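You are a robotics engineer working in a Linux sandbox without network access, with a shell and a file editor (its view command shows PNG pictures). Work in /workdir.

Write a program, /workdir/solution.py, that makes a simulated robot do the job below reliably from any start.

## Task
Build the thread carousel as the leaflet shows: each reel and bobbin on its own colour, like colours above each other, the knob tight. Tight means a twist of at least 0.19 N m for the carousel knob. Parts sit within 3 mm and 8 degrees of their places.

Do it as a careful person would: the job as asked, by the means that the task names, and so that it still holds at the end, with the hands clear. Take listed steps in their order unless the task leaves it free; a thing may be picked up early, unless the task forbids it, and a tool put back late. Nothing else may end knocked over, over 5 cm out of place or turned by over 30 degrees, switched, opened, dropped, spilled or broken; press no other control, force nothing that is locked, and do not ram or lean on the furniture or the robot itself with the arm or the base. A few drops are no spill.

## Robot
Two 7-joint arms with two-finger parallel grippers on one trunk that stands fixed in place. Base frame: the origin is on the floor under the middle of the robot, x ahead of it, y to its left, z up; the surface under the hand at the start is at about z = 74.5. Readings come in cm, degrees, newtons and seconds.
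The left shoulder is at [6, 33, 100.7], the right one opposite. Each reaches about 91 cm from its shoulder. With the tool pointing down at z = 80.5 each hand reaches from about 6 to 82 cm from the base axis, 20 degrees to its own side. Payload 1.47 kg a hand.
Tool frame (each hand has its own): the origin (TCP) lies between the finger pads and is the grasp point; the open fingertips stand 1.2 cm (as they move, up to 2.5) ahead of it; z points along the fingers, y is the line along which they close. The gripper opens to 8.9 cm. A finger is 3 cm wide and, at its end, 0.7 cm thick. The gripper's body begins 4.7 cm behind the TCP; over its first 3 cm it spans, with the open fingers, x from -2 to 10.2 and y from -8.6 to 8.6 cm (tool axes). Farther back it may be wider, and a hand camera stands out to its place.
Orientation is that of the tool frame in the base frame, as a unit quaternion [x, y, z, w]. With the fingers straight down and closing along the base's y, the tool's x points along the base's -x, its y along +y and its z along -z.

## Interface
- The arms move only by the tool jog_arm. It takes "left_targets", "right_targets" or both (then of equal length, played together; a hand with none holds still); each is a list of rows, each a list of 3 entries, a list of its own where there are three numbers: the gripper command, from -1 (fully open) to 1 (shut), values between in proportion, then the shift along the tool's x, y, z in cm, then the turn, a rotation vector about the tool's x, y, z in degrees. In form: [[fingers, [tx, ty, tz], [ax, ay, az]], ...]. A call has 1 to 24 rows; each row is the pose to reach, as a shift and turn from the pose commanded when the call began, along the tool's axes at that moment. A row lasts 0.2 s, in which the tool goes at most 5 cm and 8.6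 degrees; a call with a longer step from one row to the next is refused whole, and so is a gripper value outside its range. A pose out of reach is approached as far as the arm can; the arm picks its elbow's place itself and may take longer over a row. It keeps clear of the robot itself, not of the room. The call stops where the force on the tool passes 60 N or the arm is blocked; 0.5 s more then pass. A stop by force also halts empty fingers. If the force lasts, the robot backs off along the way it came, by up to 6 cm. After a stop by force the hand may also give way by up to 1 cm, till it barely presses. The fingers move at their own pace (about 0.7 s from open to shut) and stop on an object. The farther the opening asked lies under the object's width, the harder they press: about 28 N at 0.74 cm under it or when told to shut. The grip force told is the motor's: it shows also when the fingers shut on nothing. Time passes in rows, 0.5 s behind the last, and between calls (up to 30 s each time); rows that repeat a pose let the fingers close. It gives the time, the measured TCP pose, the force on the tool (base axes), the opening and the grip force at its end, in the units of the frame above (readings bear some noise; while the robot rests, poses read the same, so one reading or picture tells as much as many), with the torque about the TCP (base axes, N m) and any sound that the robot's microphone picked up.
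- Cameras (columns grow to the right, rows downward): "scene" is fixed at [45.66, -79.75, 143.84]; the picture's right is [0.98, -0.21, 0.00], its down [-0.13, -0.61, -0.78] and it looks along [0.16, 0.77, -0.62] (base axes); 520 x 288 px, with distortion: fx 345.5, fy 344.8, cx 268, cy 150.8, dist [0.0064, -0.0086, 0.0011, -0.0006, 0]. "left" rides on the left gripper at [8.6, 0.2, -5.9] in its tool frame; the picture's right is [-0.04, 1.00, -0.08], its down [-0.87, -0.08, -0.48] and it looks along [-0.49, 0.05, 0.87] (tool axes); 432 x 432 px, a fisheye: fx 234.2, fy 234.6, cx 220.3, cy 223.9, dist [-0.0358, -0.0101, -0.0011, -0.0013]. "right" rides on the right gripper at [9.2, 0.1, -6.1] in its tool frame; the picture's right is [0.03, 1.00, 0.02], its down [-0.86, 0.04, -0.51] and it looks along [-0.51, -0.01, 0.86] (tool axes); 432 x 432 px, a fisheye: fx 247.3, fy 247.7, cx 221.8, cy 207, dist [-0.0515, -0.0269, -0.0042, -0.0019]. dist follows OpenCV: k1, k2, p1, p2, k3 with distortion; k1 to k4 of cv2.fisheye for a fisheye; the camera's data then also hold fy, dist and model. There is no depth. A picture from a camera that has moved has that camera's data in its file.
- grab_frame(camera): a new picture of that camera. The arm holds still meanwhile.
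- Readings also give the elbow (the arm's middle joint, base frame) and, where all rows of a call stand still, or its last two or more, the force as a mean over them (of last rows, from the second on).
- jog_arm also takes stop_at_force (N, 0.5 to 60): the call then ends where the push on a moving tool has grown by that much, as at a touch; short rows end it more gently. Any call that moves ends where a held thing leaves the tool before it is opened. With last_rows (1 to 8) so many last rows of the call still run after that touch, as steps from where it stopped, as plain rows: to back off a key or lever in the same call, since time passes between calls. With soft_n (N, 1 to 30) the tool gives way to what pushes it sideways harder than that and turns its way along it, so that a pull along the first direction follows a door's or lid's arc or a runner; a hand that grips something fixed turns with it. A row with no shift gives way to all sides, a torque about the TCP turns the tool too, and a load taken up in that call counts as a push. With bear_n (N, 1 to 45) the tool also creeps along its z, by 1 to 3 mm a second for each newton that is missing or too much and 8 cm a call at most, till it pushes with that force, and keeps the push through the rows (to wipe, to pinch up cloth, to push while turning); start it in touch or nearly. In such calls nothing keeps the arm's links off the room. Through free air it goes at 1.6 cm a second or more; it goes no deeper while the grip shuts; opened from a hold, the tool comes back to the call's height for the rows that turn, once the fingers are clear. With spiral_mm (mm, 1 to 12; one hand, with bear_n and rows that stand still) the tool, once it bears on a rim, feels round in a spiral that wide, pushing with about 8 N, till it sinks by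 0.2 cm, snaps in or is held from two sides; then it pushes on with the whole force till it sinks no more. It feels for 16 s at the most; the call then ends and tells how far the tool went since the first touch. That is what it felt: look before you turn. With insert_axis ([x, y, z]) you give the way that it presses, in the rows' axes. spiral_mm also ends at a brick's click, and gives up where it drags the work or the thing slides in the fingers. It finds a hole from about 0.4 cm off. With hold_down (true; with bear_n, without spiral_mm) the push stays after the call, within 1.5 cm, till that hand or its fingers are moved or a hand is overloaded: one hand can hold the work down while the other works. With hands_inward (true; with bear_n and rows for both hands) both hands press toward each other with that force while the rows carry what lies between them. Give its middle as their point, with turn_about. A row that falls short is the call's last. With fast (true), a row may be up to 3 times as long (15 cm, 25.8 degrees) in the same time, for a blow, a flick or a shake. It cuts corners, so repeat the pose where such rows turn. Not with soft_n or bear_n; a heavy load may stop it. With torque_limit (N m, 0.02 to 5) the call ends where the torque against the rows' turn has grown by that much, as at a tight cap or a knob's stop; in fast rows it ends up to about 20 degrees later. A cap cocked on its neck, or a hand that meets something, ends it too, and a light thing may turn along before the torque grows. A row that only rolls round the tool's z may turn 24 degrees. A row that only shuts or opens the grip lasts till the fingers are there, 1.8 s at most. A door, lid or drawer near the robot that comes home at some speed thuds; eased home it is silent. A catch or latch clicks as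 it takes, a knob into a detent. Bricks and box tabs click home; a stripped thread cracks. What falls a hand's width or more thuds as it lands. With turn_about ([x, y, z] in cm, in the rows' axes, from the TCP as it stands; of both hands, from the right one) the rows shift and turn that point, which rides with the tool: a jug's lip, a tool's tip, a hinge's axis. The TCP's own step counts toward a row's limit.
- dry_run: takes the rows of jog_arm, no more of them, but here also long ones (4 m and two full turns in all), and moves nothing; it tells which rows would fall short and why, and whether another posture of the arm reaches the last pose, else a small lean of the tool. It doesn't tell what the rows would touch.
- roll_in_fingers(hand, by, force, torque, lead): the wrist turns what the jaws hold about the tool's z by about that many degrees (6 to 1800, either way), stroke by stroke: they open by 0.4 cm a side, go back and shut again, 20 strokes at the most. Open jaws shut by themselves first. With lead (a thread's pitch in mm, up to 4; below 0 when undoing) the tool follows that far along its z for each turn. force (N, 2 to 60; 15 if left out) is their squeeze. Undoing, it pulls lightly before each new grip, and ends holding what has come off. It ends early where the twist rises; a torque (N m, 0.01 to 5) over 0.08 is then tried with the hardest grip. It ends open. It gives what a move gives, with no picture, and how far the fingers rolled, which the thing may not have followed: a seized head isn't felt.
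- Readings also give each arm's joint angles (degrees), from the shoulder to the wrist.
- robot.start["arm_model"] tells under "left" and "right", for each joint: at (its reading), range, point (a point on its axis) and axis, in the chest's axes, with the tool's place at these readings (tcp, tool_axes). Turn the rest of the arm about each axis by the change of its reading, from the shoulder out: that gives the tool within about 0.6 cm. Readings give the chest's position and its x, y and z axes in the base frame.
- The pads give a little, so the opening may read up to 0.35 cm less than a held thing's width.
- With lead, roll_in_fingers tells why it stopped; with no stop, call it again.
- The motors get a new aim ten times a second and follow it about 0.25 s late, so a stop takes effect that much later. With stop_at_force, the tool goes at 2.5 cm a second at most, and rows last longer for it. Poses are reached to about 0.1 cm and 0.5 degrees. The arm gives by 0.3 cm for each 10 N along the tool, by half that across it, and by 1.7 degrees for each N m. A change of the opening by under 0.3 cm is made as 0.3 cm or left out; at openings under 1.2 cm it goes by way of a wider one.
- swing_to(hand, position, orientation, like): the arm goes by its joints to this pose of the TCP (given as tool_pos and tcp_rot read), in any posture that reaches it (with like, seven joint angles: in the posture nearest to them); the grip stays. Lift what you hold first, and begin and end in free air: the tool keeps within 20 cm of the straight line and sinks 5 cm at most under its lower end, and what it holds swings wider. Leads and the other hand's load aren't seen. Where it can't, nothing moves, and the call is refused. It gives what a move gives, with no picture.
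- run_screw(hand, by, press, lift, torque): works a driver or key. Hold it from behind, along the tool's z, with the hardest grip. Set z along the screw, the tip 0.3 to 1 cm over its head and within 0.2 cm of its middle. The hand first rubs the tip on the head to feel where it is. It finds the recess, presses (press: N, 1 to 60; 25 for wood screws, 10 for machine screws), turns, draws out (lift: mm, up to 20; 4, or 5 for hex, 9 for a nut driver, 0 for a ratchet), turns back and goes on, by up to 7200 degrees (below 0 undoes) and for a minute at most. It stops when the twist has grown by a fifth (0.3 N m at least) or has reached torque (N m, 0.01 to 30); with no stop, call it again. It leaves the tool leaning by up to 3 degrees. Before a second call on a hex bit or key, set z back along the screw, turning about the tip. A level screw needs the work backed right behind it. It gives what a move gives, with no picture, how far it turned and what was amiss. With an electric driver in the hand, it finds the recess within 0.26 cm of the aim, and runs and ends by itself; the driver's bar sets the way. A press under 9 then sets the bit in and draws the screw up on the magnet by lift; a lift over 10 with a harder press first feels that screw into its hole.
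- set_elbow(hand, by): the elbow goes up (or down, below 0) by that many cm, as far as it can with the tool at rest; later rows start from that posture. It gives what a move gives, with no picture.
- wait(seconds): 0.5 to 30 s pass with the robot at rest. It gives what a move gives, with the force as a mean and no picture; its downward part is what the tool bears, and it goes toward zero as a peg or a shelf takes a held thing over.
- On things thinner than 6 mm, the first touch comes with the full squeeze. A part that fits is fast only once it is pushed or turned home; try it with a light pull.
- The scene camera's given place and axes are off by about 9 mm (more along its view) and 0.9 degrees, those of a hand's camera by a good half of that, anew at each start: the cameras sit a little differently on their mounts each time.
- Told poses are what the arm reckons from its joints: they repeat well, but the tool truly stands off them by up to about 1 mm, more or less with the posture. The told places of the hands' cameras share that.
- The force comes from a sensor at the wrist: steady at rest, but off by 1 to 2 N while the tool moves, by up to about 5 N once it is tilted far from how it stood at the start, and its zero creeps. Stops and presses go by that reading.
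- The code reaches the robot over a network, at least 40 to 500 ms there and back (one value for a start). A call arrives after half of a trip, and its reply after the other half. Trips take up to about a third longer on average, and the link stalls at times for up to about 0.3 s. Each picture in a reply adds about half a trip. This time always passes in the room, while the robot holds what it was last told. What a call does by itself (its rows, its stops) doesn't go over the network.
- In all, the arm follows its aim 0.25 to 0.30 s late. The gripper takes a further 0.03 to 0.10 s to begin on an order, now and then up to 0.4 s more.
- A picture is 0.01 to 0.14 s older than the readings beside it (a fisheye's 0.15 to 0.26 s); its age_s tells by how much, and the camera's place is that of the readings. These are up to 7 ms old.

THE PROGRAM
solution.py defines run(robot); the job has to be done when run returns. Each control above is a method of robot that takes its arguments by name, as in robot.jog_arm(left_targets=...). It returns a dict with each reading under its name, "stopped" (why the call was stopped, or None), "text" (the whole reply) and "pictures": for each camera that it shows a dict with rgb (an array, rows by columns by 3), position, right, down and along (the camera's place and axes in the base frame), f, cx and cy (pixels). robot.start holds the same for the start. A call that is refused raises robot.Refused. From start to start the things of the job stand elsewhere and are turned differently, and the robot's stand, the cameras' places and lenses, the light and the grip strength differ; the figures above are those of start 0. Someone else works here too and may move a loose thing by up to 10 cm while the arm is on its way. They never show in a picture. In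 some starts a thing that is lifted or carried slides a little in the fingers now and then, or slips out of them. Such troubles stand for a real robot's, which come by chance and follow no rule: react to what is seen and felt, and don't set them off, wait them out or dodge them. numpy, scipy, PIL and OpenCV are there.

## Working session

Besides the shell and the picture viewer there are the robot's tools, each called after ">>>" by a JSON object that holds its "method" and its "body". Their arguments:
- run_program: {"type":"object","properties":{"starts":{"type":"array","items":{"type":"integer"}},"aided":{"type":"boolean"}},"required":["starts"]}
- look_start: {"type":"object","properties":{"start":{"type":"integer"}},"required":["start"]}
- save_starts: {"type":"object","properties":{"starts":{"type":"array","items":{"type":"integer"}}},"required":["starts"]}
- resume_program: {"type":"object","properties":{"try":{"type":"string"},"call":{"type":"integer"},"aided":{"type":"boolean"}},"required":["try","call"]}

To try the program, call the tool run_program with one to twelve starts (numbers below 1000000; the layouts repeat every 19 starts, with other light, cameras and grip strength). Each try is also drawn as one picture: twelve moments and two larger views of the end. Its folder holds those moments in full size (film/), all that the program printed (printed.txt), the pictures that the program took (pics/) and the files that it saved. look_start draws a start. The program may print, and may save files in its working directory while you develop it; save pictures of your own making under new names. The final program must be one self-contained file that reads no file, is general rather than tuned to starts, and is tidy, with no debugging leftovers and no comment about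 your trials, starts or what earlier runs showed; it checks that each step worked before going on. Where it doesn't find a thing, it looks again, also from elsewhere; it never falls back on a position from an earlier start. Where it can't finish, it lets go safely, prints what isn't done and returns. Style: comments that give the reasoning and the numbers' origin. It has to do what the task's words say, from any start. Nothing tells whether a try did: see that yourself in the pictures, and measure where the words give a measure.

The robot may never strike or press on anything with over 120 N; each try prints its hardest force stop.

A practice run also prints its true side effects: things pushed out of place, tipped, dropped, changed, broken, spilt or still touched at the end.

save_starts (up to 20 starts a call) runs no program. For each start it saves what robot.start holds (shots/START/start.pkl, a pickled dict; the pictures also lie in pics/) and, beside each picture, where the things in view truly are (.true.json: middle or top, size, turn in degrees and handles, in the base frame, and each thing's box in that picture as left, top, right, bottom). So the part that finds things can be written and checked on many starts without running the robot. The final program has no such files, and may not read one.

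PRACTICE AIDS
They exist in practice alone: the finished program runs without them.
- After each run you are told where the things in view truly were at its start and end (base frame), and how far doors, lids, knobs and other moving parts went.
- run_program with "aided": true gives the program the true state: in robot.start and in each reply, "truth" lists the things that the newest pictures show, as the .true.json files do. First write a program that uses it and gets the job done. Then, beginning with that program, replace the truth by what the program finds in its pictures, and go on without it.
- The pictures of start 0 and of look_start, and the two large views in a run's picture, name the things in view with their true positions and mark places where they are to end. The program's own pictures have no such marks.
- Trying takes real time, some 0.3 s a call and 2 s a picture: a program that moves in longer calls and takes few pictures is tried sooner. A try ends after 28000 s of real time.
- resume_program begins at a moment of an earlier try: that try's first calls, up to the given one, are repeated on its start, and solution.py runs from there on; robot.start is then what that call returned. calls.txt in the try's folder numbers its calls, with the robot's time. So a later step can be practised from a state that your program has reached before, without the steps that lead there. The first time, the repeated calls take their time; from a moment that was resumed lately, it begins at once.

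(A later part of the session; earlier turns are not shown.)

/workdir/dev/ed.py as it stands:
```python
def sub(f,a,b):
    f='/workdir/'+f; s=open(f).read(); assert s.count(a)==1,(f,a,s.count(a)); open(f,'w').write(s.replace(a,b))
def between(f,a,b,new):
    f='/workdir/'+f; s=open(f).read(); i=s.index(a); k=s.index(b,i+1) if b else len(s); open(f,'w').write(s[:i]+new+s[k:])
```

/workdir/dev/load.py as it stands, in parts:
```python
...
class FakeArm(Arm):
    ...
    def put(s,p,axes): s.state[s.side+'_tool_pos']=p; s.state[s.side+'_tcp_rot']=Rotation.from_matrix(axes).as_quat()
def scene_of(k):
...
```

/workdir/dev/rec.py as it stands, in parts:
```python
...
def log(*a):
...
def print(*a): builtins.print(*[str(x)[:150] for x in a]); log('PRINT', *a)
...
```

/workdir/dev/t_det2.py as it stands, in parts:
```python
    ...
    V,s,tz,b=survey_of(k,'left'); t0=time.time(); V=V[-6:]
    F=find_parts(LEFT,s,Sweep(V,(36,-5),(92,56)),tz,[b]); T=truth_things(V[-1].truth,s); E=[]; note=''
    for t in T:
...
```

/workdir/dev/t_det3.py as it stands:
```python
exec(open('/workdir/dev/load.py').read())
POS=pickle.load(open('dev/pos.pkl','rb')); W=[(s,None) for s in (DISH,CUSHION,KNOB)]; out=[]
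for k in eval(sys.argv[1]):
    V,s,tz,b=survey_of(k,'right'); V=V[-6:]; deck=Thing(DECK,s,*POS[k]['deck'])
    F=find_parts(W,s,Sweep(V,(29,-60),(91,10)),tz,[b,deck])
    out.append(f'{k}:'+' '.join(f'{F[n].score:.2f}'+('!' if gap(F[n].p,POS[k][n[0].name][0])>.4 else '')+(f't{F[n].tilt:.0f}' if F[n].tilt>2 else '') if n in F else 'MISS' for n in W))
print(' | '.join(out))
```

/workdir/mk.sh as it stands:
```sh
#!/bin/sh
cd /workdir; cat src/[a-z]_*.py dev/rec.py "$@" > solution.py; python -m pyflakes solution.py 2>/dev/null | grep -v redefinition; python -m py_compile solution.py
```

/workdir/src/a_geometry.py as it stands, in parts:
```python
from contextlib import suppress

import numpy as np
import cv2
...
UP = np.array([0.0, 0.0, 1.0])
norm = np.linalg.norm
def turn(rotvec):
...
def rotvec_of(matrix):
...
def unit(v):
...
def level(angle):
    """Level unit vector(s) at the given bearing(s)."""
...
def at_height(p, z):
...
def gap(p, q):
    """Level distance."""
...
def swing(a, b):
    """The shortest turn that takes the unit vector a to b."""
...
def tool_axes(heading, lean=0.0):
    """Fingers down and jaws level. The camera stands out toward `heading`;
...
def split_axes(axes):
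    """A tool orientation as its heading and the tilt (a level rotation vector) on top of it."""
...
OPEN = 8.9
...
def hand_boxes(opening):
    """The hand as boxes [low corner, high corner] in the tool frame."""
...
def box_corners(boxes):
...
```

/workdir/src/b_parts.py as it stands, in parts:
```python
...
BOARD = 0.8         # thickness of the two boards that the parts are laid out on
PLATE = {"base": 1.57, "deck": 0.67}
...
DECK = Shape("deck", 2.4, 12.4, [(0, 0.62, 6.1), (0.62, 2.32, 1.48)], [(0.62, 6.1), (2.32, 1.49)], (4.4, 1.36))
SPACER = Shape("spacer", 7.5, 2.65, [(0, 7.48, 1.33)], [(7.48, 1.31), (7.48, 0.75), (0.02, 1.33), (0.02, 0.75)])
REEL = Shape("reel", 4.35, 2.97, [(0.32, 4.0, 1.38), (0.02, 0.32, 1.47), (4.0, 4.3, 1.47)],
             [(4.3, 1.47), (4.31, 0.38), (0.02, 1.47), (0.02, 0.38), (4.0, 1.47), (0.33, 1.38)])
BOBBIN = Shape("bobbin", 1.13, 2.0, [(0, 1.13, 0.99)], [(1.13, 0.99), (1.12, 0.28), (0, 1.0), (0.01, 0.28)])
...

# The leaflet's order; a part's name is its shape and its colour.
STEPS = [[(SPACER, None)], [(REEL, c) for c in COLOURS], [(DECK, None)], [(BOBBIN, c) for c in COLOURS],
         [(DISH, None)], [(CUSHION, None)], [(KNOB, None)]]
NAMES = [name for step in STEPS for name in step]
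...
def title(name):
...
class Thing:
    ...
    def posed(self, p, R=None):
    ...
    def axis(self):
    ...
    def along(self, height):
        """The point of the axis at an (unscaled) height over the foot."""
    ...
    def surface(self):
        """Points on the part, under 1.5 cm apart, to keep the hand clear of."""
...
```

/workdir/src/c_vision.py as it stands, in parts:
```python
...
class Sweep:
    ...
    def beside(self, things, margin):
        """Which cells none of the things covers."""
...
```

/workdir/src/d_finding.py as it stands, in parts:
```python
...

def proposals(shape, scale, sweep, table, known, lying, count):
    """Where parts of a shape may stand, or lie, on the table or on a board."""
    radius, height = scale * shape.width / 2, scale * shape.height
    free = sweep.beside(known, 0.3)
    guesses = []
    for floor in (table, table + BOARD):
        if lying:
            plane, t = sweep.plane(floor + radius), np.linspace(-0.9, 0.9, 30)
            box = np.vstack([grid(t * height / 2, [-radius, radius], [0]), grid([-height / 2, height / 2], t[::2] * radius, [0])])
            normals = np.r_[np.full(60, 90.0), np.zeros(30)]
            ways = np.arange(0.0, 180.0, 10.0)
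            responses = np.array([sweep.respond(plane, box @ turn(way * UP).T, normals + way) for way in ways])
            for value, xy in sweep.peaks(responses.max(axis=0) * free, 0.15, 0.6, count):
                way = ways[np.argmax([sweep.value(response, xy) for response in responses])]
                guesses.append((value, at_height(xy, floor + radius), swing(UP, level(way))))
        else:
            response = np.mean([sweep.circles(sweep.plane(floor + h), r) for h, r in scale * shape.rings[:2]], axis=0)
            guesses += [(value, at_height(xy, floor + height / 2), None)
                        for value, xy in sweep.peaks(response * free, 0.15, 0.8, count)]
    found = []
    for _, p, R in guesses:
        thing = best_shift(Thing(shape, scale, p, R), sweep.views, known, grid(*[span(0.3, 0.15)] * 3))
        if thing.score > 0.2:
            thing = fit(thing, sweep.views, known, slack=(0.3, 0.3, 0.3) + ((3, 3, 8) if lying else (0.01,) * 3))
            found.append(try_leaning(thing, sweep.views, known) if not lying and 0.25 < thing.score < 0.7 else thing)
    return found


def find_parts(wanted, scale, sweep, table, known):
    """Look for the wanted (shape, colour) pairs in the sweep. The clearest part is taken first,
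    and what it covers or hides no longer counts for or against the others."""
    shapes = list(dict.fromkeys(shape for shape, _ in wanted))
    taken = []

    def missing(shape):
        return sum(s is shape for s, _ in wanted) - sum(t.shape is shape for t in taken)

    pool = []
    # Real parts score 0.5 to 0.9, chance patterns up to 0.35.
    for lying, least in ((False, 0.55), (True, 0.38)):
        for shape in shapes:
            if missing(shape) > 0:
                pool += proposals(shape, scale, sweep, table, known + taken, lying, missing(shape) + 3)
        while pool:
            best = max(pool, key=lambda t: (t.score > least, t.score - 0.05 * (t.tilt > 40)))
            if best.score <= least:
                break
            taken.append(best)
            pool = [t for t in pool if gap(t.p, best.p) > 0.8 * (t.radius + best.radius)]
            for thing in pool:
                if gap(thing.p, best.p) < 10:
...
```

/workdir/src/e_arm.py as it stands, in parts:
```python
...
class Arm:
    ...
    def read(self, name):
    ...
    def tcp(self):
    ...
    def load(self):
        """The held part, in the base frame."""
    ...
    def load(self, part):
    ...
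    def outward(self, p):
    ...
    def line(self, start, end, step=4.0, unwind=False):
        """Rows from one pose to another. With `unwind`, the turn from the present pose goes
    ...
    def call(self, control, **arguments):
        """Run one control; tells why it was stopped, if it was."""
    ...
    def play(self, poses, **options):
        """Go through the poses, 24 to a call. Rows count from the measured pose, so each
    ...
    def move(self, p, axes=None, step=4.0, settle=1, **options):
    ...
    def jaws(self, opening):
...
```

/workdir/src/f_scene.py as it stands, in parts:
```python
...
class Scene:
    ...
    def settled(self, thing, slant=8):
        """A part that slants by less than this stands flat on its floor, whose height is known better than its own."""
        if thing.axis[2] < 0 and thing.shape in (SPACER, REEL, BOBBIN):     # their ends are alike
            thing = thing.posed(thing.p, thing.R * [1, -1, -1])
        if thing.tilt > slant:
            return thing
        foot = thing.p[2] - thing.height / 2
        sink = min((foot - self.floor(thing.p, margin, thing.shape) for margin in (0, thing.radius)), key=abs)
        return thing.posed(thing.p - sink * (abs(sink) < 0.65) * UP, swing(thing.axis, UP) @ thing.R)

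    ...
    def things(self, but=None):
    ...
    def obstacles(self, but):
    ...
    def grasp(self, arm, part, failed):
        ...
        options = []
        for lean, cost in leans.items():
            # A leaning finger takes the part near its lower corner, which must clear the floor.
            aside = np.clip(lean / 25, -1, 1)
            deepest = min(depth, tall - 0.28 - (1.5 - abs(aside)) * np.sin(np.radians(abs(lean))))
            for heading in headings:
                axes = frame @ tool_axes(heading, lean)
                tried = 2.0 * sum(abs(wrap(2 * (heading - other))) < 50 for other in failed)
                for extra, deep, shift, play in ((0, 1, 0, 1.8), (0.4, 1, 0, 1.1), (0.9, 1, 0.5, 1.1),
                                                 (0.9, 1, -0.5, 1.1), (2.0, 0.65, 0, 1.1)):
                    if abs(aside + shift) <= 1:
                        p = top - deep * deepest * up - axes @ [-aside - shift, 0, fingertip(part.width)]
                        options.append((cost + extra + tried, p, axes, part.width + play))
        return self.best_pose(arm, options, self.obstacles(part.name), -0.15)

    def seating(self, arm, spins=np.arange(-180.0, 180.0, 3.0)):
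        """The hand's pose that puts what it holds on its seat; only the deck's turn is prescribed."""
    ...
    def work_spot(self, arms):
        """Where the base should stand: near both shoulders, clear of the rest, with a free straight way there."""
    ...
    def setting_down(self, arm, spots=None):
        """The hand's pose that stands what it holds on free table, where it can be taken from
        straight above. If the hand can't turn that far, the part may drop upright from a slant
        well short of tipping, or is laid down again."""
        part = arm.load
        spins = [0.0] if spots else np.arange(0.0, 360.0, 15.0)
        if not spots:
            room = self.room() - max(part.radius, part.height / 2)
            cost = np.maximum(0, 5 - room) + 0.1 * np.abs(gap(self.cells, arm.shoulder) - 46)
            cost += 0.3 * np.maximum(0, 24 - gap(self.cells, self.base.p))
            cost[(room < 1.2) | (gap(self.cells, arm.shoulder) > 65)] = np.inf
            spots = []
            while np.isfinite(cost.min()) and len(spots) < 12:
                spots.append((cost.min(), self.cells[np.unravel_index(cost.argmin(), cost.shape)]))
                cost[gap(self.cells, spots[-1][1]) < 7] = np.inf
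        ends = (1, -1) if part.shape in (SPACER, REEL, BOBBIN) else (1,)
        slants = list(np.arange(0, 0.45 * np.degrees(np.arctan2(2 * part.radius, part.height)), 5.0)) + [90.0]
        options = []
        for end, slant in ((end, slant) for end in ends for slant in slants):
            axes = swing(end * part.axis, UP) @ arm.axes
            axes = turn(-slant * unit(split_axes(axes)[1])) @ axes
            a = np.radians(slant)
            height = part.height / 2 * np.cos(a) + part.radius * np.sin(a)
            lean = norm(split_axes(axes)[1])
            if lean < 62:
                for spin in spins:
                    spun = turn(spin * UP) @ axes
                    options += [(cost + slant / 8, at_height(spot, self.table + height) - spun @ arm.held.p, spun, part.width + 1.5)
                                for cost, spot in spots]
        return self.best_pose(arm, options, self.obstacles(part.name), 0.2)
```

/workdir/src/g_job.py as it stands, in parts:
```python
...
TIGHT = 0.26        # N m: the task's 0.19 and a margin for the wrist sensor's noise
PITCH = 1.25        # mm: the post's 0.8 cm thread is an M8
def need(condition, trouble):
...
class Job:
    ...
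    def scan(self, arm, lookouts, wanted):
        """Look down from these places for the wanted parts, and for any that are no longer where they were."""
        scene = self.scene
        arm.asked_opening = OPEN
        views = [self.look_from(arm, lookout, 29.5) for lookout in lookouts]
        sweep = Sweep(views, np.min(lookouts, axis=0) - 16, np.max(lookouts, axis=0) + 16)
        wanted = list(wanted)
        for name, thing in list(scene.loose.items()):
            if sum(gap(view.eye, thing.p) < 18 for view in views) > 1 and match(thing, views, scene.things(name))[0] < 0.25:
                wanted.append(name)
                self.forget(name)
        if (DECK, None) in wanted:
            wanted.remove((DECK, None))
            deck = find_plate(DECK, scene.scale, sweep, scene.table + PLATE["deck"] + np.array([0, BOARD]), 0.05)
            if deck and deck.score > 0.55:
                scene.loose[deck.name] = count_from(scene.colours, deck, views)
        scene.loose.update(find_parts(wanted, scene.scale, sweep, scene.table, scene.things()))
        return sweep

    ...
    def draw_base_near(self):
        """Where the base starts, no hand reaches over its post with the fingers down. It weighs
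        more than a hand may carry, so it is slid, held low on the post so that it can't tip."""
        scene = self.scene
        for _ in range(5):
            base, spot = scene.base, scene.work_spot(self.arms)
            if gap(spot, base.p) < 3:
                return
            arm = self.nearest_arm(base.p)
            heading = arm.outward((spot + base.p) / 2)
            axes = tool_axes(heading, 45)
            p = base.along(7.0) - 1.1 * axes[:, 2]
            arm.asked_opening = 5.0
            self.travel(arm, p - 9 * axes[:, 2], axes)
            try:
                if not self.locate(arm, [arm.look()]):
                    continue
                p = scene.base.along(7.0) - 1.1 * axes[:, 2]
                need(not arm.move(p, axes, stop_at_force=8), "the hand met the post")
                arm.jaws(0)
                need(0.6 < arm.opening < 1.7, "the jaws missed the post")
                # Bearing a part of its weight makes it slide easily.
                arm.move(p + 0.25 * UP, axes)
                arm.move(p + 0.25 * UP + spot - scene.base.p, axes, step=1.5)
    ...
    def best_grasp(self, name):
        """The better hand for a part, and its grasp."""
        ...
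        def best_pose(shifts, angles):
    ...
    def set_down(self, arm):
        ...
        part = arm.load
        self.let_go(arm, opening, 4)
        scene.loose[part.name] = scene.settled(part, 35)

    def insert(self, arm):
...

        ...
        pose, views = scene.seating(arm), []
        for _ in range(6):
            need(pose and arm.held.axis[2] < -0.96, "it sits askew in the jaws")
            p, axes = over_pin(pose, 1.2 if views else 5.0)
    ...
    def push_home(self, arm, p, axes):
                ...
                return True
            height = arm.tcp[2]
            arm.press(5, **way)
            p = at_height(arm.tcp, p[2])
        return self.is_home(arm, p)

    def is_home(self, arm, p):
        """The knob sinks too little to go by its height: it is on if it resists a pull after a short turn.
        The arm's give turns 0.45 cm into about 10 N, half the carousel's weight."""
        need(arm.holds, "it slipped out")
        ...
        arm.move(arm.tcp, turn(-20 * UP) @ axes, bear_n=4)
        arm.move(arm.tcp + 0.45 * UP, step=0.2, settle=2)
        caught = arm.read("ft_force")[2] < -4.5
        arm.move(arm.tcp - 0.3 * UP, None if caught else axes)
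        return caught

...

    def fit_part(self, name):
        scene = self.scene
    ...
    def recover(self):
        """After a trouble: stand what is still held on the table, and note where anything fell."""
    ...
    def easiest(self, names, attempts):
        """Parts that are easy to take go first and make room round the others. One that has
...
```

View /workdir/dev/o.png

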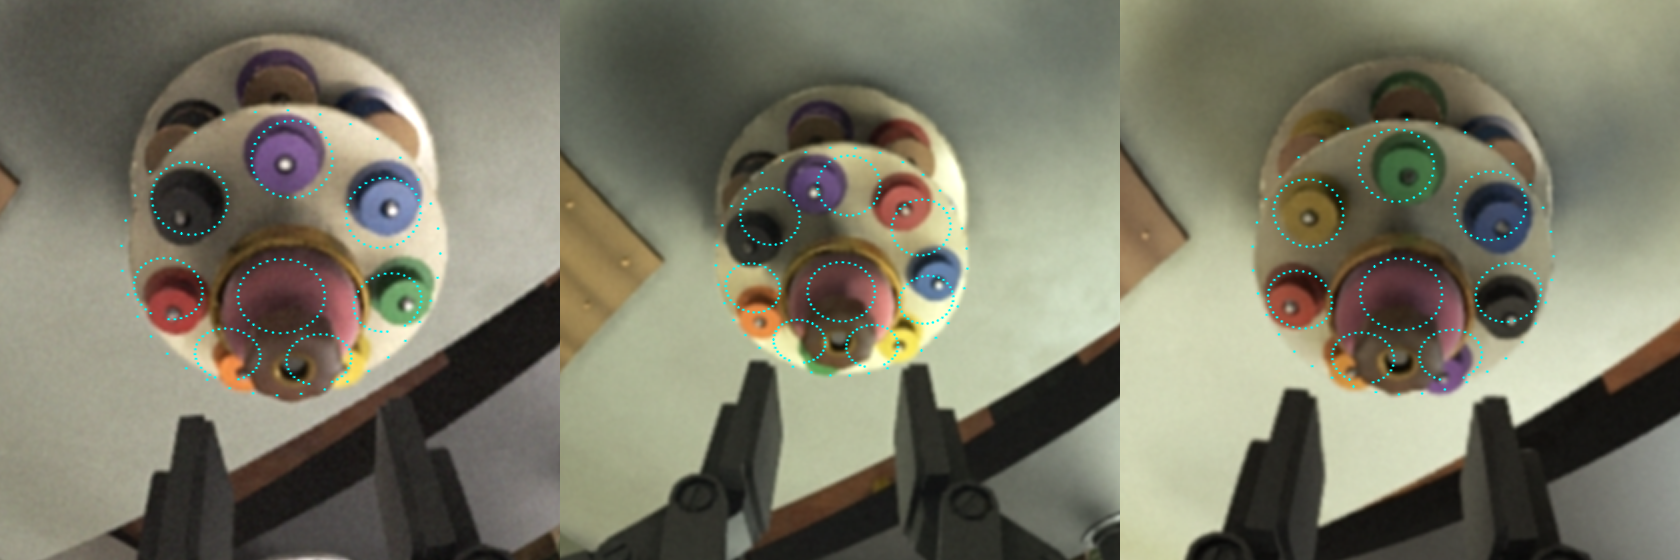

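```bash
cd /workdir && cat > /tmp/e.py <<'E'
exec(open('/workdir/dev/ed.py').read())
G='src/g_job.py'; F='src/f_scene.py'; D='src/d_finding.py'
sub(G,'''        The arm's give turns 0.45 cm into about 10 N, half the carousel's weight."""''','''        The arm's give turns the pull into about 10 N, half the carousel's weight."""''')
sub(G,'''        arm.move(arm.tcp + 0.45 * UP, step=0.2, settle=2)
        caught = arm.read("ft_force")[2] < -4.5
        arm.move(arm.tcp - 0.3 * UP, None if caught else axes)
''','''        height = arm.tcp[2]
        arm.move(arm.tcp + 0.7 * UP, step=0.2, settle=2)
        caught = arm.tcp[2] < height + 0.2 and arm.read("ft_force")[2] < -3
        arm.move(arm.tcp - 0.4 * UP, None if caught else axes)
''')
between(G,'''        for _ in range(6):
            stopped = arm.call("roll_in''','''    def fit_part(''','''        for _ in range(5):
            stopped = arm.call("roll_in_fingers", hand=arm.side, by=1800, torque=TIGHT, lead=PITCH)
            need(arm.holds, "it came off the post")
            if stopped:
                break
        self.tight = "torque asked" in (stopped or "")
        # The base itself turns at about 0.3 N m, on a slick table sooner. Pressing on it holds it better.
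        for _ in range(0 if self.tight else 6):
            arm.jaws(arm.held.width + 1.5)
            arm.play(arm.line((arm.tcp, arm.axes), (arm.tcp, tool_axes(arm.outward(arm.tcp) + 30)), unwind=True))
            arm.jaws(0)
            arm.play([(arm.tcp, turn(-angle * UP) @ arm.axes) for angle in range(0, 72, 3)], bear_n=12, torque_limit=TIGHT)
            if abs(arm.read("torque")[2]) > 0.9 * TIGHT:
                self.tight = True
                break

''')
# planning with a short drop
sub(F,'''        straight above. If the hand can't turn that far, the part may drop upright from a slant
        well short of tipping, or is laid down again."""''','''        straight above. If the hand can't turn or sink that far, the part may drop the last bit,
        from a slant well short of tipping, or is laid down again."""''')
between(F,'''        slants = list(''','''        return self.best_pose(arm, options, self.obstacles(part.name), 0.2)''','''        tipping = np.degrees(np.arctan2(2 * part.radius, part.height))
        drops = [0.0, 0.2 * part.radius, 0.5 * part.radius] + [part.radius, 1.5 * part.radius] * int(tipping > 50)
        options = []
        for end, slant in product(ends, list(np.arange(0, 0.45 * tipping, 5.0)) + [90.0]):
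            axes = swing(end * part.axis, UP) @ arm.axes
            axes = turn(-slant * unit(split_axes(axes)[1])) @ axes
            a = np.radians(slant)
            height = self.table + part.height / 2 * np.cos(a) + part.radius * np.sin(a)
            corners = box_corners(hand_boxes(part.width + 1.5)[:2]).reshape(-1, 3) - arm.held.p
            drop = max(0.0, self.table + 0.2 - height - (corners @ axes[2]).min())
            if norm(split_axes(axes)[1]) < 62 and drop < tipping / 35:
                for spin in spins:
                    spun = turn(spin * UP) @ axes
                    options += [(cost + slant / 8 + 3 * drop, at_height(spot, height + drop) - spun @ arm.held.p, spun, part.width + 1.5)
                                for cost, spot in spots]
''')
sub(F,'''        drops = [0.0, 0.2 * part.radius, 0.5 * part.radius] + [part.radius, 1.5 * part.radius] * int(tipping > 50)
''','')
sub('src/a_geometry.py','from contextlib import suppress\n','from contextlib import suppress\nfrom itertools import product\n')
# plates as floors
between(D,'''def proposals(''','''        if lying:
            plane, t''','''def resting_places(sweep, table, known, fallen):
    """The levels that parts may rest on, each with its free cells: the table, a board and,
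    for a part that has fallen, the base and the deck."""
    places = [(floor, sweep.beside(known, 0.3)) for floor in (table, table + BOARD)]
    for plate in known:
        if fallen and plate.shape.spots:
            floor = plate.along(PLATE[plate.shape.name])[2]
            upon = [thing for thing in known if not thing.shape.spots and floor < thing.p[2] < floor + 5]
            places.append((floor, sweep.beside(upon, 0.3) & ~sweep.beside([plate], 0.0)))
    return places


def proposals(shape, scale, sweep, places, known, lying, count):
    """Where parts of a shape may stand, or lie."""
    radius, height = scale * shape.width / 2, scale * shape.height
    guesses = []
    for floor, free in places:
''')
sub(D,'def find_parts(wanted, scale, sweep, table, known):','def find_parts(wanted, scale, sweep, places, known):')
sub(D,'sweep, table, known + taken, lying','sweep, places, known + taken, lying')
sub(G,'''        scene.loose.update(find_parts(wanted, scene.scale, sweep, scene.table, scene.things()))
''','''        places = resting_places(sweep, scene.table, scene.things(), any(name in self.last_seen for name in wanted))
        scene.loose.update(find_parts(wanted, scene.scale, sweep, places, scene.things()))
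''')
E
python /tmp/e.py; sed -i 's/Sweep(V,(36,-5),(92,56)),tz,\[b\])/(W:=Sweep(V,(36,-5),(92,56))),resting_places(W,tz,[b],False),[b])/' dev/t_det2.py; sed -i 's/Sweep(V,(29,-60),(91,10)),tz,\[b,deck\])/(SW:=Sweep(V,(29,-60),(91,10))),resting_places(SW,tz,[b,deck],False),[b,deck])/' dev/t_det3.py; cat dev/t_plan.py
```

```text
exec(open('/workdir/dev/load.py').read())
def lean_of(a): return round(norm(split_axes(a)[1])*np.sign(a[2,0]+1e-6))
for k in eval(sys.argv[1]):
    S=scene_of(k); L,R=FakeArm('left'),FakeArm('right'); t0=time.time()
    w=S.work_spot([L,R]); line=f'{k} spot {w[:2]}'; S.base=S.base.posed(w); worst=9
    for step in STEPS:
        todo=[n for n in step if n in S.loose]
        while todo:
            A=L if S.loose[todo[0]].p[1]>0 else R
            G={n:S.grasp(A,S.loose[n],[]) for n in todo}; n=min(todo,key=lambda n:(G[n][0] if G[n] else 99)+20*(S.loose[n].tilt>40)); todo.remove(n); g=G[n]
            if not g: line+=f' NOGRASP {title(n)}'; continue
            c=S.clearance(A,*g[1:],S.obstacles(n)); A.put(g[1],g[2]); A.load=S.loose.pop(n)
            if c<.45 or lean_of(g[2]): line+=f' [{title(n)} l{lean_of(g[2])} c{c:.1f}'+(']' if -A.held.axis[2]>.97 else '')
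            s=S.seating(A) if -A.held.axis[2]>.97 else None
            if not s:
                d=S.setting_down(A)
                if not d: line+=' NOSET'; continue
                A.put(d[1],d[2]); t=A.load; line+=f' -> {t.p[:2].round()} l{lean_of(d[2])} t{t.tilt:.0f}]'
                S.loose[n]=t.posed(at_height(t.p,S.table+t.height/2),t.R if n[0] is DECK else np.eye(3)); g=S.grasp(A,S.loose[n],[]); A.put(g[1],g[2]); A.load=S.loose.pop(n); s=S.seating(A)
            if not s: line+=f' NOSEAT {title(n)}'
            elif n[1]: worst=min(worst,S.clearance(A,*s[1:],S.obstacles(n)))
            if n[0] is DECK: S.deck=S.seat(n)
            S.fitted.append(n)
    print(line,f'seat {worst:.2f} {time.time()-t0:.0f}s',flush=True)
```

```bash
cd /workdir && cat > /tmp/e.py <<'E'
exec(open('/workdir/dev/ed.py').read())
G='src/g_job.py'
sub(G,'''        scene.loose[part.name] = scene.settled(part, 35)''','''        drop = part.surface()[:, 2].min() - scene.table
        scene.loose[part.name] = scene.settled(part.posed(part.p - drop * UP), 35)''')
E
python /tmp/e.py; cat > dev/t_plan2.py <<'E'
exec(open('/workdir/dev/load.py').read())
def lean_of(a): return round(norm(split_axes(a)[1])*np.sign(a[2,0]+1e-6))
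rng=np.random.default_rng(int(sys.argv[1]))
for name in eval(sys.argv[2]):
  out=[]
  for it in range(10):
    S=scene_of(rng.integers(19)); j=Job.__new__(Job); j.scene=S; j.arms=[FakeArm('left'),FakeArm('right')]; j.failed={n:[] for n in NAMES}
    for a in j.arms: a.parked=False
    S.base=S.base.posed(S.work_spot(j.arms)); t=S.loose.pop(name)
    while True:
        p=t.p+(S.base.p-t.p)*rng.uniform(0,.8)+rng.normal(0,4,3); p[2]=S.floor(p)+t.radius; t2=t.posed(p,swing(UP,level(rng.uniform(0,360))))
        if len(sys.argv)>3: p[2]=S.floor(p)+t.height/2; t2=t.posed(p,turn([180,0,0]))
        if norm(S.obstacles(None)[:,None]-t2.surface(),axis=2).min()>.7 and gap(p,S.base.p)>11: break
    S.loose[name]=t2; line=''
    for r in range(5):
        c=j.best_grasp(name)
        if not c: line+='NOGRASP'; break
        A,g=c; A.put(g[1],g[2]); A.load=S.loose.pop(name)
        if A.held.axis[2]<-.97 and S.seating(A): line+='ok'; break
        d=S.setting_down(A)
        if not d: line+='NOSET'; break
        A.put(d[1],d[2]); t=A.load; drop=t.surface()[:,2].min()-S.table; line+=f'{lean_of(g[2])}>{lean_of(d[2])}t{t.tilt:.0f}d{drop:.1f} '
        S.loose[name]=S.settled(t.posed(t.p-drop*UP),35); A.held=None
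    out.append(line)
  print(title(name),' | '.join(out),flush=True)
E
python dev/t_plan2.py 1 "[(BOBBIN,'red'),(KNOB,None)]" & python dev/t_plan2.py 2 "[(REEL,'red'),(SPACER,None)]"; wait
```

```text
red reel -30>55t175d0.0 ok | 0>0t90d0.0 55>-35t0d-0.0 ok | -30>60t180d0.2 ok | 55>-35t0d-0.0 ok | 50>-35t5d0.0 ok | 55>-35t0d-0.0 ok | 15>15t90d0.0 55>-35t0d-0.0 ok | -20>60t10d0.0 ok | 15>15t90d0.0 55>-35t0d-0.0 ok | 45>-35t170d0.0 ok
spacer 55>-35t0d-0.0 ok | -20>-20t90d0.0 -30>60t180d-0.0 ok | 55>-35t180d-0.0 ok | 55>-35t0d-0.0 ok | 50>-40t0d-0.0 ok | -20>-20t90d0.0 55>-35t0d-0.0 ok | 55>-35t180d-0.0 ok | 55>-35t180d-0.0 ok | 45>-40t175d0.0 ok | -30>60t0d-0.0 okTraceback (most recent call last):
  File "/workdir/dev/t_plan2.py", line 19, in <module>
    if A.held.axis[2]<-.97 and S.seating(A): line+='ok'; break
                               ~~~~~~~~~^^^
  File "/workdir/src/f_scene.py", line 164, in seating
    seat = self.seat(part.name)
  File "/workdir/src/f_scene.py", line 61, in seat
    p = plate.along(SEAT[shape] - SEAT.get(plate.shape, 0) + shape.height / 2)
        ^^^^^^^^^^^
AttributeError: 'NoneType' object has no attribute 'along'
```

```bash
cd /workdir && sed -i 's/; t=S.loose.pop(name)$/; t=S.loose.pop(name); S.deck=S.seat((DECK,None))/' dev/t_plan2.py; python dev/t_plan2.py 1 "[(BOBBIN,'red')]" & python dev/t_plan2.py 2 "[(KNOB,None)]"; wait
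```

```text
knob 55>-25t10d0.2 ok | 55>-25t10d0.2 ok | 55>55t90d0.0 55>55t90d0.0 55>55t90d0.0 55>55t90d0.0 55>55t90d0.0  | 55>-25t10d0.2 ok | 55>55t90d0.0 55>55t90d0.0 55>55t90d0.0 55>55t90d0.0 55>55t90d0.0  | 55>55t90d0.0 55>55t90d0.0 55>55t90d0.0 55>55t90d0.0 55>55t90d0.0  | 55>55t90d0.0 55>55t90d0.0 55>55t90d0.0 55>55t90d0.0 55>55t90d0.0  | 45>45t90d0.0 55>55t90d0.0 55>55t90d0.0 55>55t90d0.0 55>55t90d0.0  | 55>55t90d0.0 55>55t90d0.0 55>55t90d0.0 55>55t90d0.0 55>55t90d0.0  | -30>-30t90d0.0 55>-20t15d0.0 ok
red bobbin 55>-15t160d0.0 ok | 55>-15t160d0.0 ok | 55>-15t20d0.1 ok | 55>-20t15d0.2 ok | 50>-15t155d0.0 ok | 45>-20t25d0.2 ok | 15>15t90d0.0 55>-15t20d0.1 ok | -30>55t5d1.7 ok | 45>-20t25d0.3 ok | 55>-15t20d0.0 ok
```

```bash
cd /workdir && cat > /tmp/e.py <<'E'
exec(open('/workdir/dev/ed.py').read())
F='src/f_scene.py'
sub('src/b_parts.py','''# The leaflet's order''','''REVERSIBLE = (SPACER, REEL, BOBBIN)     # their two ends are alike

# The leaflet's order''')
sub(F,'''thing.shape in (SPACER, REEL, BOBBIN):     # their ends are alike''','''thing.shape in REVERSIBLE:''')
sub(F,'''if part.shape in (SPACER, REEL, BOBBIN) else (1,)''','''if part.shape in REVERSIBLE else (1,)''')
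sub(F,'''                for extra, deep, shift, play in''','''                backward = 6.0 * (part.shape not in REVERSIBLE and axes[:, 2] @ part.axis > 0.1)
                for extra, deep, shift, play in''')
sub(F,'cost + extra + tried, p','cost + extra + tried + backward, p')
E
grep -c REVERSIBLE src/b_parts.py; python /tmp/e.py; python dev/t_plan2.py 2 "[(KNOB,None)]"
cat > dev/drops.py <<'E'

# ---- development: deliberate drops ----
_rng = np.random.default_rng(int(time.time() * 1000) % 100000); _DROPPED = set(); _play = Arm.play; P_DROP = 0.55
def _dropping(self, poses, **options):
    names = [f.name for f in traceback.extract_stack()]
    if not (self.held and 'insert' in names and names[-2] == 'fly' and self.held.name not in _DROPPED):
        return _play(self, poses, **options)
    _DROPPED.add(self.held.name)
    if _rng.random() > (P_DROP if self.held.colour else 1.0): return _play(self, poses, **options)
    k = min(int(_rng.integers(4, 13)), len(poses)); w = self.held.width; p0, axes0 = self.tcp, self.axes
    rows = [[float(np.clip(1 - 2 * (w - 1.2 if i < k - 2 else w + 1.0) / OPEN, -1, 1)), (axes0.T @ (p - p0)).tolist(), rotvec_of(axes0.T @ a).tolist()] for i, (p, a) in enumerate((poses + poses[-1:] * 2)[:k + 1])]
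    self.call('jog_arm', **{self.side + '_targets': rows}); self.jaws(w - 1.2)
    log('DROP', title(self.held.name), k, len(poses), self.load.p, f'from base {gap(self.load.p, JOB[0].scene.base.p):.0f}')
    return 'the held thing left the tool'
Arm.play = _dropping
def _build(self):
    for step in STEPS:
        attempts = dict.fromkeys(step, 0)
        while names := [n for n in step if n not in self.scene.fitted and attempts[n] < 5 and n not in self.lost]:
            name = self.easiest(names, attempts); attempts[name] += 1
            try: self.fit_part(name)
            except Trouble as trouble:
                log('PRINT', f"The {title(name)}: {trouble}"); self.recover()
        if step[0][0] in (SPACER, DECK) and step[0] not in self.scene.fitted: return
Job.build = _build
E
./mk.sh dev/drops.py
```

```text
0
knob 55>-25t10d0.2 ok | 55>-25t10d0.2 ok | -30>60t0d1.5 ok | 55>-25t10d0.2 ok | -25>60t5d1.4 ok | 55>55t90d0.0 55>-20t15d0.0 ok | -30>50t10d1.1 ok | 15>15t90d0.0 55>-25t10d0.2 ok | 55>-25t10d0.2 ok | 0>0t90d0.0 55>-20t15d0.0 ok
```

>>> {"method": "run_program", "body": {"starts": [28,29,30,31], "aided": true}}

```text
start 28: the program ran to its end; ended at 137 s after 62 calls; force stops 0; side effects: none; picture: runs/015_start28/film.png
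truly, at the start (base frame, cm): carousel base middle [66.5, -14.0, 81.8], turned -51.0 degrees; orange cotton reel middle [61.5, 20.7, 77.2], turned 148.0 degrees; orange machine bobbin middle [78.2, 3.8, 74.8], turned 25.0 degrees; red cotton reel middle [66.4, 18.8, 77.2], turned 114.0 degrees; red machine bobbin middle [71.4, 23.3, 75.6], turned 83.0 degrees; yellow cotton reel middle [50.4, 5.4, 76.4], turned -108.0 degrees; yellow machine bobbin middle [56.3, 12.5, 75.6], turned 169.0 degrees; blue cotton reel middle [50.2, 20.3, 75.7], turned -91.0 degrees; blue machine bobbin middle [55.8, 18.7, 75.6], turned -77.0 degrees; green cotton reel middle [55.5, 8.2, 77.2], turned -29.0 degrees; green machine bobbin middle [62.4, 14.5, 75.6], turned 131.0 degrees; purple cotton reel middle [66.0, 11.5, 77.2], turned -103.0 degrees; purple machine bobbin middle [58.8, 26.3, 75.6], turned 88.0 degrees; black cotton reel middle [78.7, 10.6, 76.4], turned 44.0 degrees; black machine bobbin middle [53.1, 15.6, 75.6], turned -52.0 degrees; wooden spacer middle [69.9, 3.9, 78.8], turned -149.0 degrees
truly, at the end (base frame, cm): carousel base middle [66.5, -14.0, 81.8], turned -51.0 degrees; orange cotton reel middle [61.5, 20.7, 77.2], turned 148.0 degrees; orange machine bobbin middle [78.2, 3.8, 74.8], turned 25.0 degrees; red cotton reel middle [66.4, 18.8, 77.2], turned 114.0 degrees; red machine bobbin middle [71.4, 23.3, 75.6], turned 83.0 degrees; yellow cotton reel middle [50.4, 5.4, 76.4], turned -108.0 degrees; yellow machine bobbin middle [56.3, 12.5, 75.6], turned 169.0 degrees; blue cotton reel middle [50.2, 20.3, 75.7], turned -91.0 degrees; blue machine bobbin middle [55.8, 18.7, 75.6], turned -77.0 degrees; green cotton reel middle [55.5, 8.2, 77.2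], turned -29.0 degrees; green machine bobbin middle [62.4, 14.5, 75.6], turned 131.0 degrees; purple cotton reel middle [66.0, 11.5, 77.2], turned -103.0 degrees; purple machine bobbin middle [58.8, 26.3, 75.6], turned 88.0 degrees; black cotton reel middle [78.7, 10.6, 76.4], turned 44.0 degrees; black machine bobbin middle [53.1, 15.6, 75.6], turned -52.0 degrees; wooden spacer middle [69.9, 3.9, 78.8], turned -149.0 degrees
Stopped: swing_to was refused: it found no way there; nothing moved.
Not fitted: spacer, red reel, orange reel, yellow reel, green reel, blue reel, purple reel, black reel, deck, red bobbin, orange bobbin, yellow bobbin
real 118 cpu 13

start 29: the program ran to its end; ended at 1808 s after 698 calls; force stops 0; side effects: none; picture: runs/015_start29/film.png
truly, at the start (base frame, cm): carousel base middle [57.1, -1.2, 82.3], turned 157.0 degrees; orange cotton reel middle [56.2, 21.5, 77.7], turned -8.0 degrees; orange machine bobbin middle [52.5, 27.6, 76.1], turned -95.0 degrees; red cotton reel middle [73.5, 34.8, 76.9], turned 73.0 degrees; red machine bobbin middle [46.3, 23.7, 76.1], turned -132.0 degrees; yellow cotton reel middle [73.2, 12.3, 76.9], turned -106.0 degrees; yellow machine bobbin middle [67.4, 30.5, 76.1], turned -161.0 degrees; blue cotton reel middle [63.2, 32.6, 77.7], turned 105.0 degrees; blue machine bobbin middle [45.1, 28.6, 76.1], turned 96.0 degrees; green cotton reel middle [57.3, 27.4, 77.7], turned 9.0 degrees; green machine bobbin middle [47.3, 18.4, 76.1], turned -68.0 degrees; purple cotton reel middle [57.0, 34.5, 77.7], turned 137.0 degrees; purple machine bobbin middle [48.9, 29.4, 76.1], turned 56.0 degrees; black cotton reel middle [53.8, 38.8, 76.9], turned -22.0 degrees; black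 machine bobbin middle [53.6, 18.8, 76.1], turned -158.0 degrees; wooden spacer middle [59.2, 16.9, 79.3], turned -103.0 degrees
truly, at the end (base frame, cm): carousel base middle [44.4, -2.1, 82.3], turned 141.0 degrees; orange cotton reel middle [47.9, 2.3, 78.5], turned 5.0 degrees; orange machine bobbin middle [47.1, 1.4, 85.1], turned 19.0 degrees; red cotton reel middle [43.2, 3.4, 78.5], turned -113.0 degrees; red machine bobbin middle [43.3, 2.3, 85.1], turned 60.0 degrees; yellow cotton reel middle [39.4, 0.3, 78.5], turned 130.0 degrees; yellow machine bobbin middle [61.9, 17.4, 76.4], turned -131.0 degrees; blue cotton reel middle [39.3, -4.6, 78.5], turned -93.0 degrees; blue machine bobbin middle [40.4, -4.0, 85.1], turned 92.0 degrees; green cotton reel middle [43.2, -7.7, 78.5], turned -102.0 degrees; green machine bobbin middle [43.4, -6.4, 85.1], turned 29.0 degrees; purple cotton reel middle [48.0, -6.6, 78.5], turned 145.0 degrees; black cotton reel middle [50.0, -2.2, 78.5], turned -106.0 degrees; black machine bobbin middle [50.6, 5.7, 75.7], turned 98.0 degrees; wooden spacer middle [44.4, -2.1, 80.1], turned -48.0 degrees; bobbin deck middle [44.4, -2.1, 85.1], turned 142.0 degrees
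Not fitted: yellow bobbin, black bobbin.
real 2234 cpu 176

start 30: the program ran to its end; ended at 1252 s after 580 calls; force stops 0; side effects: tc reel purple was dropped, not set down; picture: runs/015_start30/film.png
truly, at the start (base frame, cm): carousel base middle [59.8, 5.8, 83.1], turned -168.0 degrees; red cotton reel middle [75.3, 43.5, 77.7], turned -53.0 degrees; red machine bobbin middle [55.0, 22.0, 76.8], turned -77.0 degrees; green cotton reel middle [70.0, 19.6, 78.4], turned 103.0 degrees; green machine bobbin middle [57.2, 28.5, 76.8], turned -170.0 degrees; yellow cotton reel middle [63.4, 34.4, 78.4], turned -12.0 degrees; yellow machine bobbin middle [52.1, 34.2, 76.8], turned 64.0 degrees; blue cotton reel middle [47.0, 39.5, 77.7], turned -82.0 degrees; blue machine bobbin middle [68.6, 37.4, 76.8], turned 149.0 degrees; orange cotton reel middle [61.6, 28.1, 78.4], turned -104.0 degrees; orange machine bobbin middle [76.4, 28.1, 76.1], turned 52.0 degrees; purple cotton reel middle [65.8, 27.2, 78.4], turned -23.0 degrees; purple machine bobbin middle [51.9, 27.8, 76.8], turned -93.0 degrees; black cotton reel middle [74.5, 37.8, 77.7], turned -122.0 degrees; black machine bobbin middle [56.8, 33.9, 76.8], turned -52.0 degrees; wooden spacer middle [77.7, 20.1, 79.3], turned 162.0 degrees
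truly, at the end (base frame, cm): carousel base middle [47.3, 0.4, 83.1], turned -162.0 degrees; red cotton reel middle [45.5, 5.7, 79.2], turned 26.0 degrees; red machine bobbin middle [45.9, 4.7, 85.8], turned 20.0 degrees; green cotton reel middle [42.1, 2.4, 79.2], turned -20.0 degrees; green machine bobbin middle [43.1, 2.1, 85.8], turned -17.0 degrees; yellow cotton reel middle [42.5, -2.5, 79.2], turned -126.0 degrees; yellow machine bobbin middle [43.4, -1.8, 85.8], turned 137.0 degrees; blue cotton reel middle [46.5, -5.2, 79.2], turned -150.0 degrees; blue machine bobbin middle [46.6, -3.9, 85.8], turned -174.0 degrees; orange cotton reel middle [51.1, -3.7, 79.2], turned -157.0 degrees; orange machine bobbin middle [50.3, -2.8, 85.8], turned -11.0 degrees; purple cotton reel middle [66.1, 28.9, 77.7], turned -17.0 degrees; purple machine bobbin middle [51.6, 0.8, 85.8], turned 10.0 degrees; black cotton reel middle [50.4, 5.1, 79.2], turned 109.0 degrees; black machine bobbin middle [49.7, 4.1, 85.8], turned 88.0 degrees; wooden spacer middle [47.3, 0.4, 80.8], turned -162.0 degrees
Not fitted: purple reel, knob.
real 1419 cpu 172

start 31: the program ran to its end; ended at 1675 s after 650 calls; force stops 0; side effects: none; picture: runs/015_start31/film.png
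truly, at the start (base frame, cm): carousel base middle [65.0, -6.2, 82.9], turned -97.0 degrees; orange cotton reel middle [75.2, 10.3, 78.1], turned 148.0 degrees; orange machine bobbin middle [56.9, 16.9, 75.7], turned -79.0 degrees; green cotton reel middle [83.1, 21.0, 78.1], turned 136.0 degrees; green machine bobbin middle [60.9, 17.8, 76.5], turned -168.0 degrees; yellow cotton reel middle [84.5, 4.6, 77.3], turned 88.0 degrees; yellow machine bobbin middle [62.2, 23.0, 76.5], turned 0.0 degrees; purple cotton reel middle [76.4, 17.4, 78.1], turned -112.0 degrees; purple machine bobbin middle [65.0, 26.8, 76.5], turned -136.0 degrees; red cotton reel middle [66.9, 34.0, 77.3], turned -137.0 degrees; red machine bobbin middle [76.8, 25.6, 76.5], turned 22.0 degrees; blue cotton reel middle [66.4, 16.0, 78.1], turned 64.0 degrees; blue machine bobbin middle [57.7, 23.7, 75.7], turned 105.0 degrees; black cotton reel middle [85.2, 12.5, 77.3], turned -66.0 degrees; black machine bobbin middle [70.5, 22.8, 76.5], turned -77.0 degrees; wooden spacer middle [70.9, 8.0, 79.8], turned -34.0 degrees
truly, at the end (base frame, cm): carousel base middle [46.6, -1.0, 82.9], turned -126.0 degrees; orange cotton reel middle [41.9, 2.4, 78.9], turned -40.0 degrees; orange machine bobbin middle [42.9, 1.8, 85.7], turned 95.0 degrees; green cotton reel middle [41.1, -2.5, 78.9], turned -12.0 degrees; green machine bobbin middle [42.2, -2.0, 85.7], turned -119.0 degrees; yellow cotton reel middle [44.3, -6.3, 78.9], turned 3.0 degrees; yellow machine bobbin middle [44.8, -5.0, 85.7], turned 148.0 degrees; purple cotton reel middle [78.6, 13.9, 77.3], turned -177.0 degrees; purple machine bobbin middle [48.7, -4.9, 85.7], turned -148.0 degrees; red cotton reel middle [52.3,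 -2.0, 78.9], turned -120.0 degrees; red machine bobbin middle [51.1, -1.7, 85.7], turned -3.0 degrees; blue cotton reel middle [51.0, 2.8, 78.9], turned 80.0 degrees; blue machine bobbin middle [50.0, 2.1, 85.7], turned 149.0 degrees; black cotton reel middle [46.4, 4.8, 78.9], turned 18.0 degrees; black machine bobbin middle [46.4, 3.7, 85.7], turned -73.0 degrees; wooden spacer middle [46.6, -1.0, 80.6], turned 27.0 degrees
Not fitted: purple reel.
real 2074 cpu 138
```

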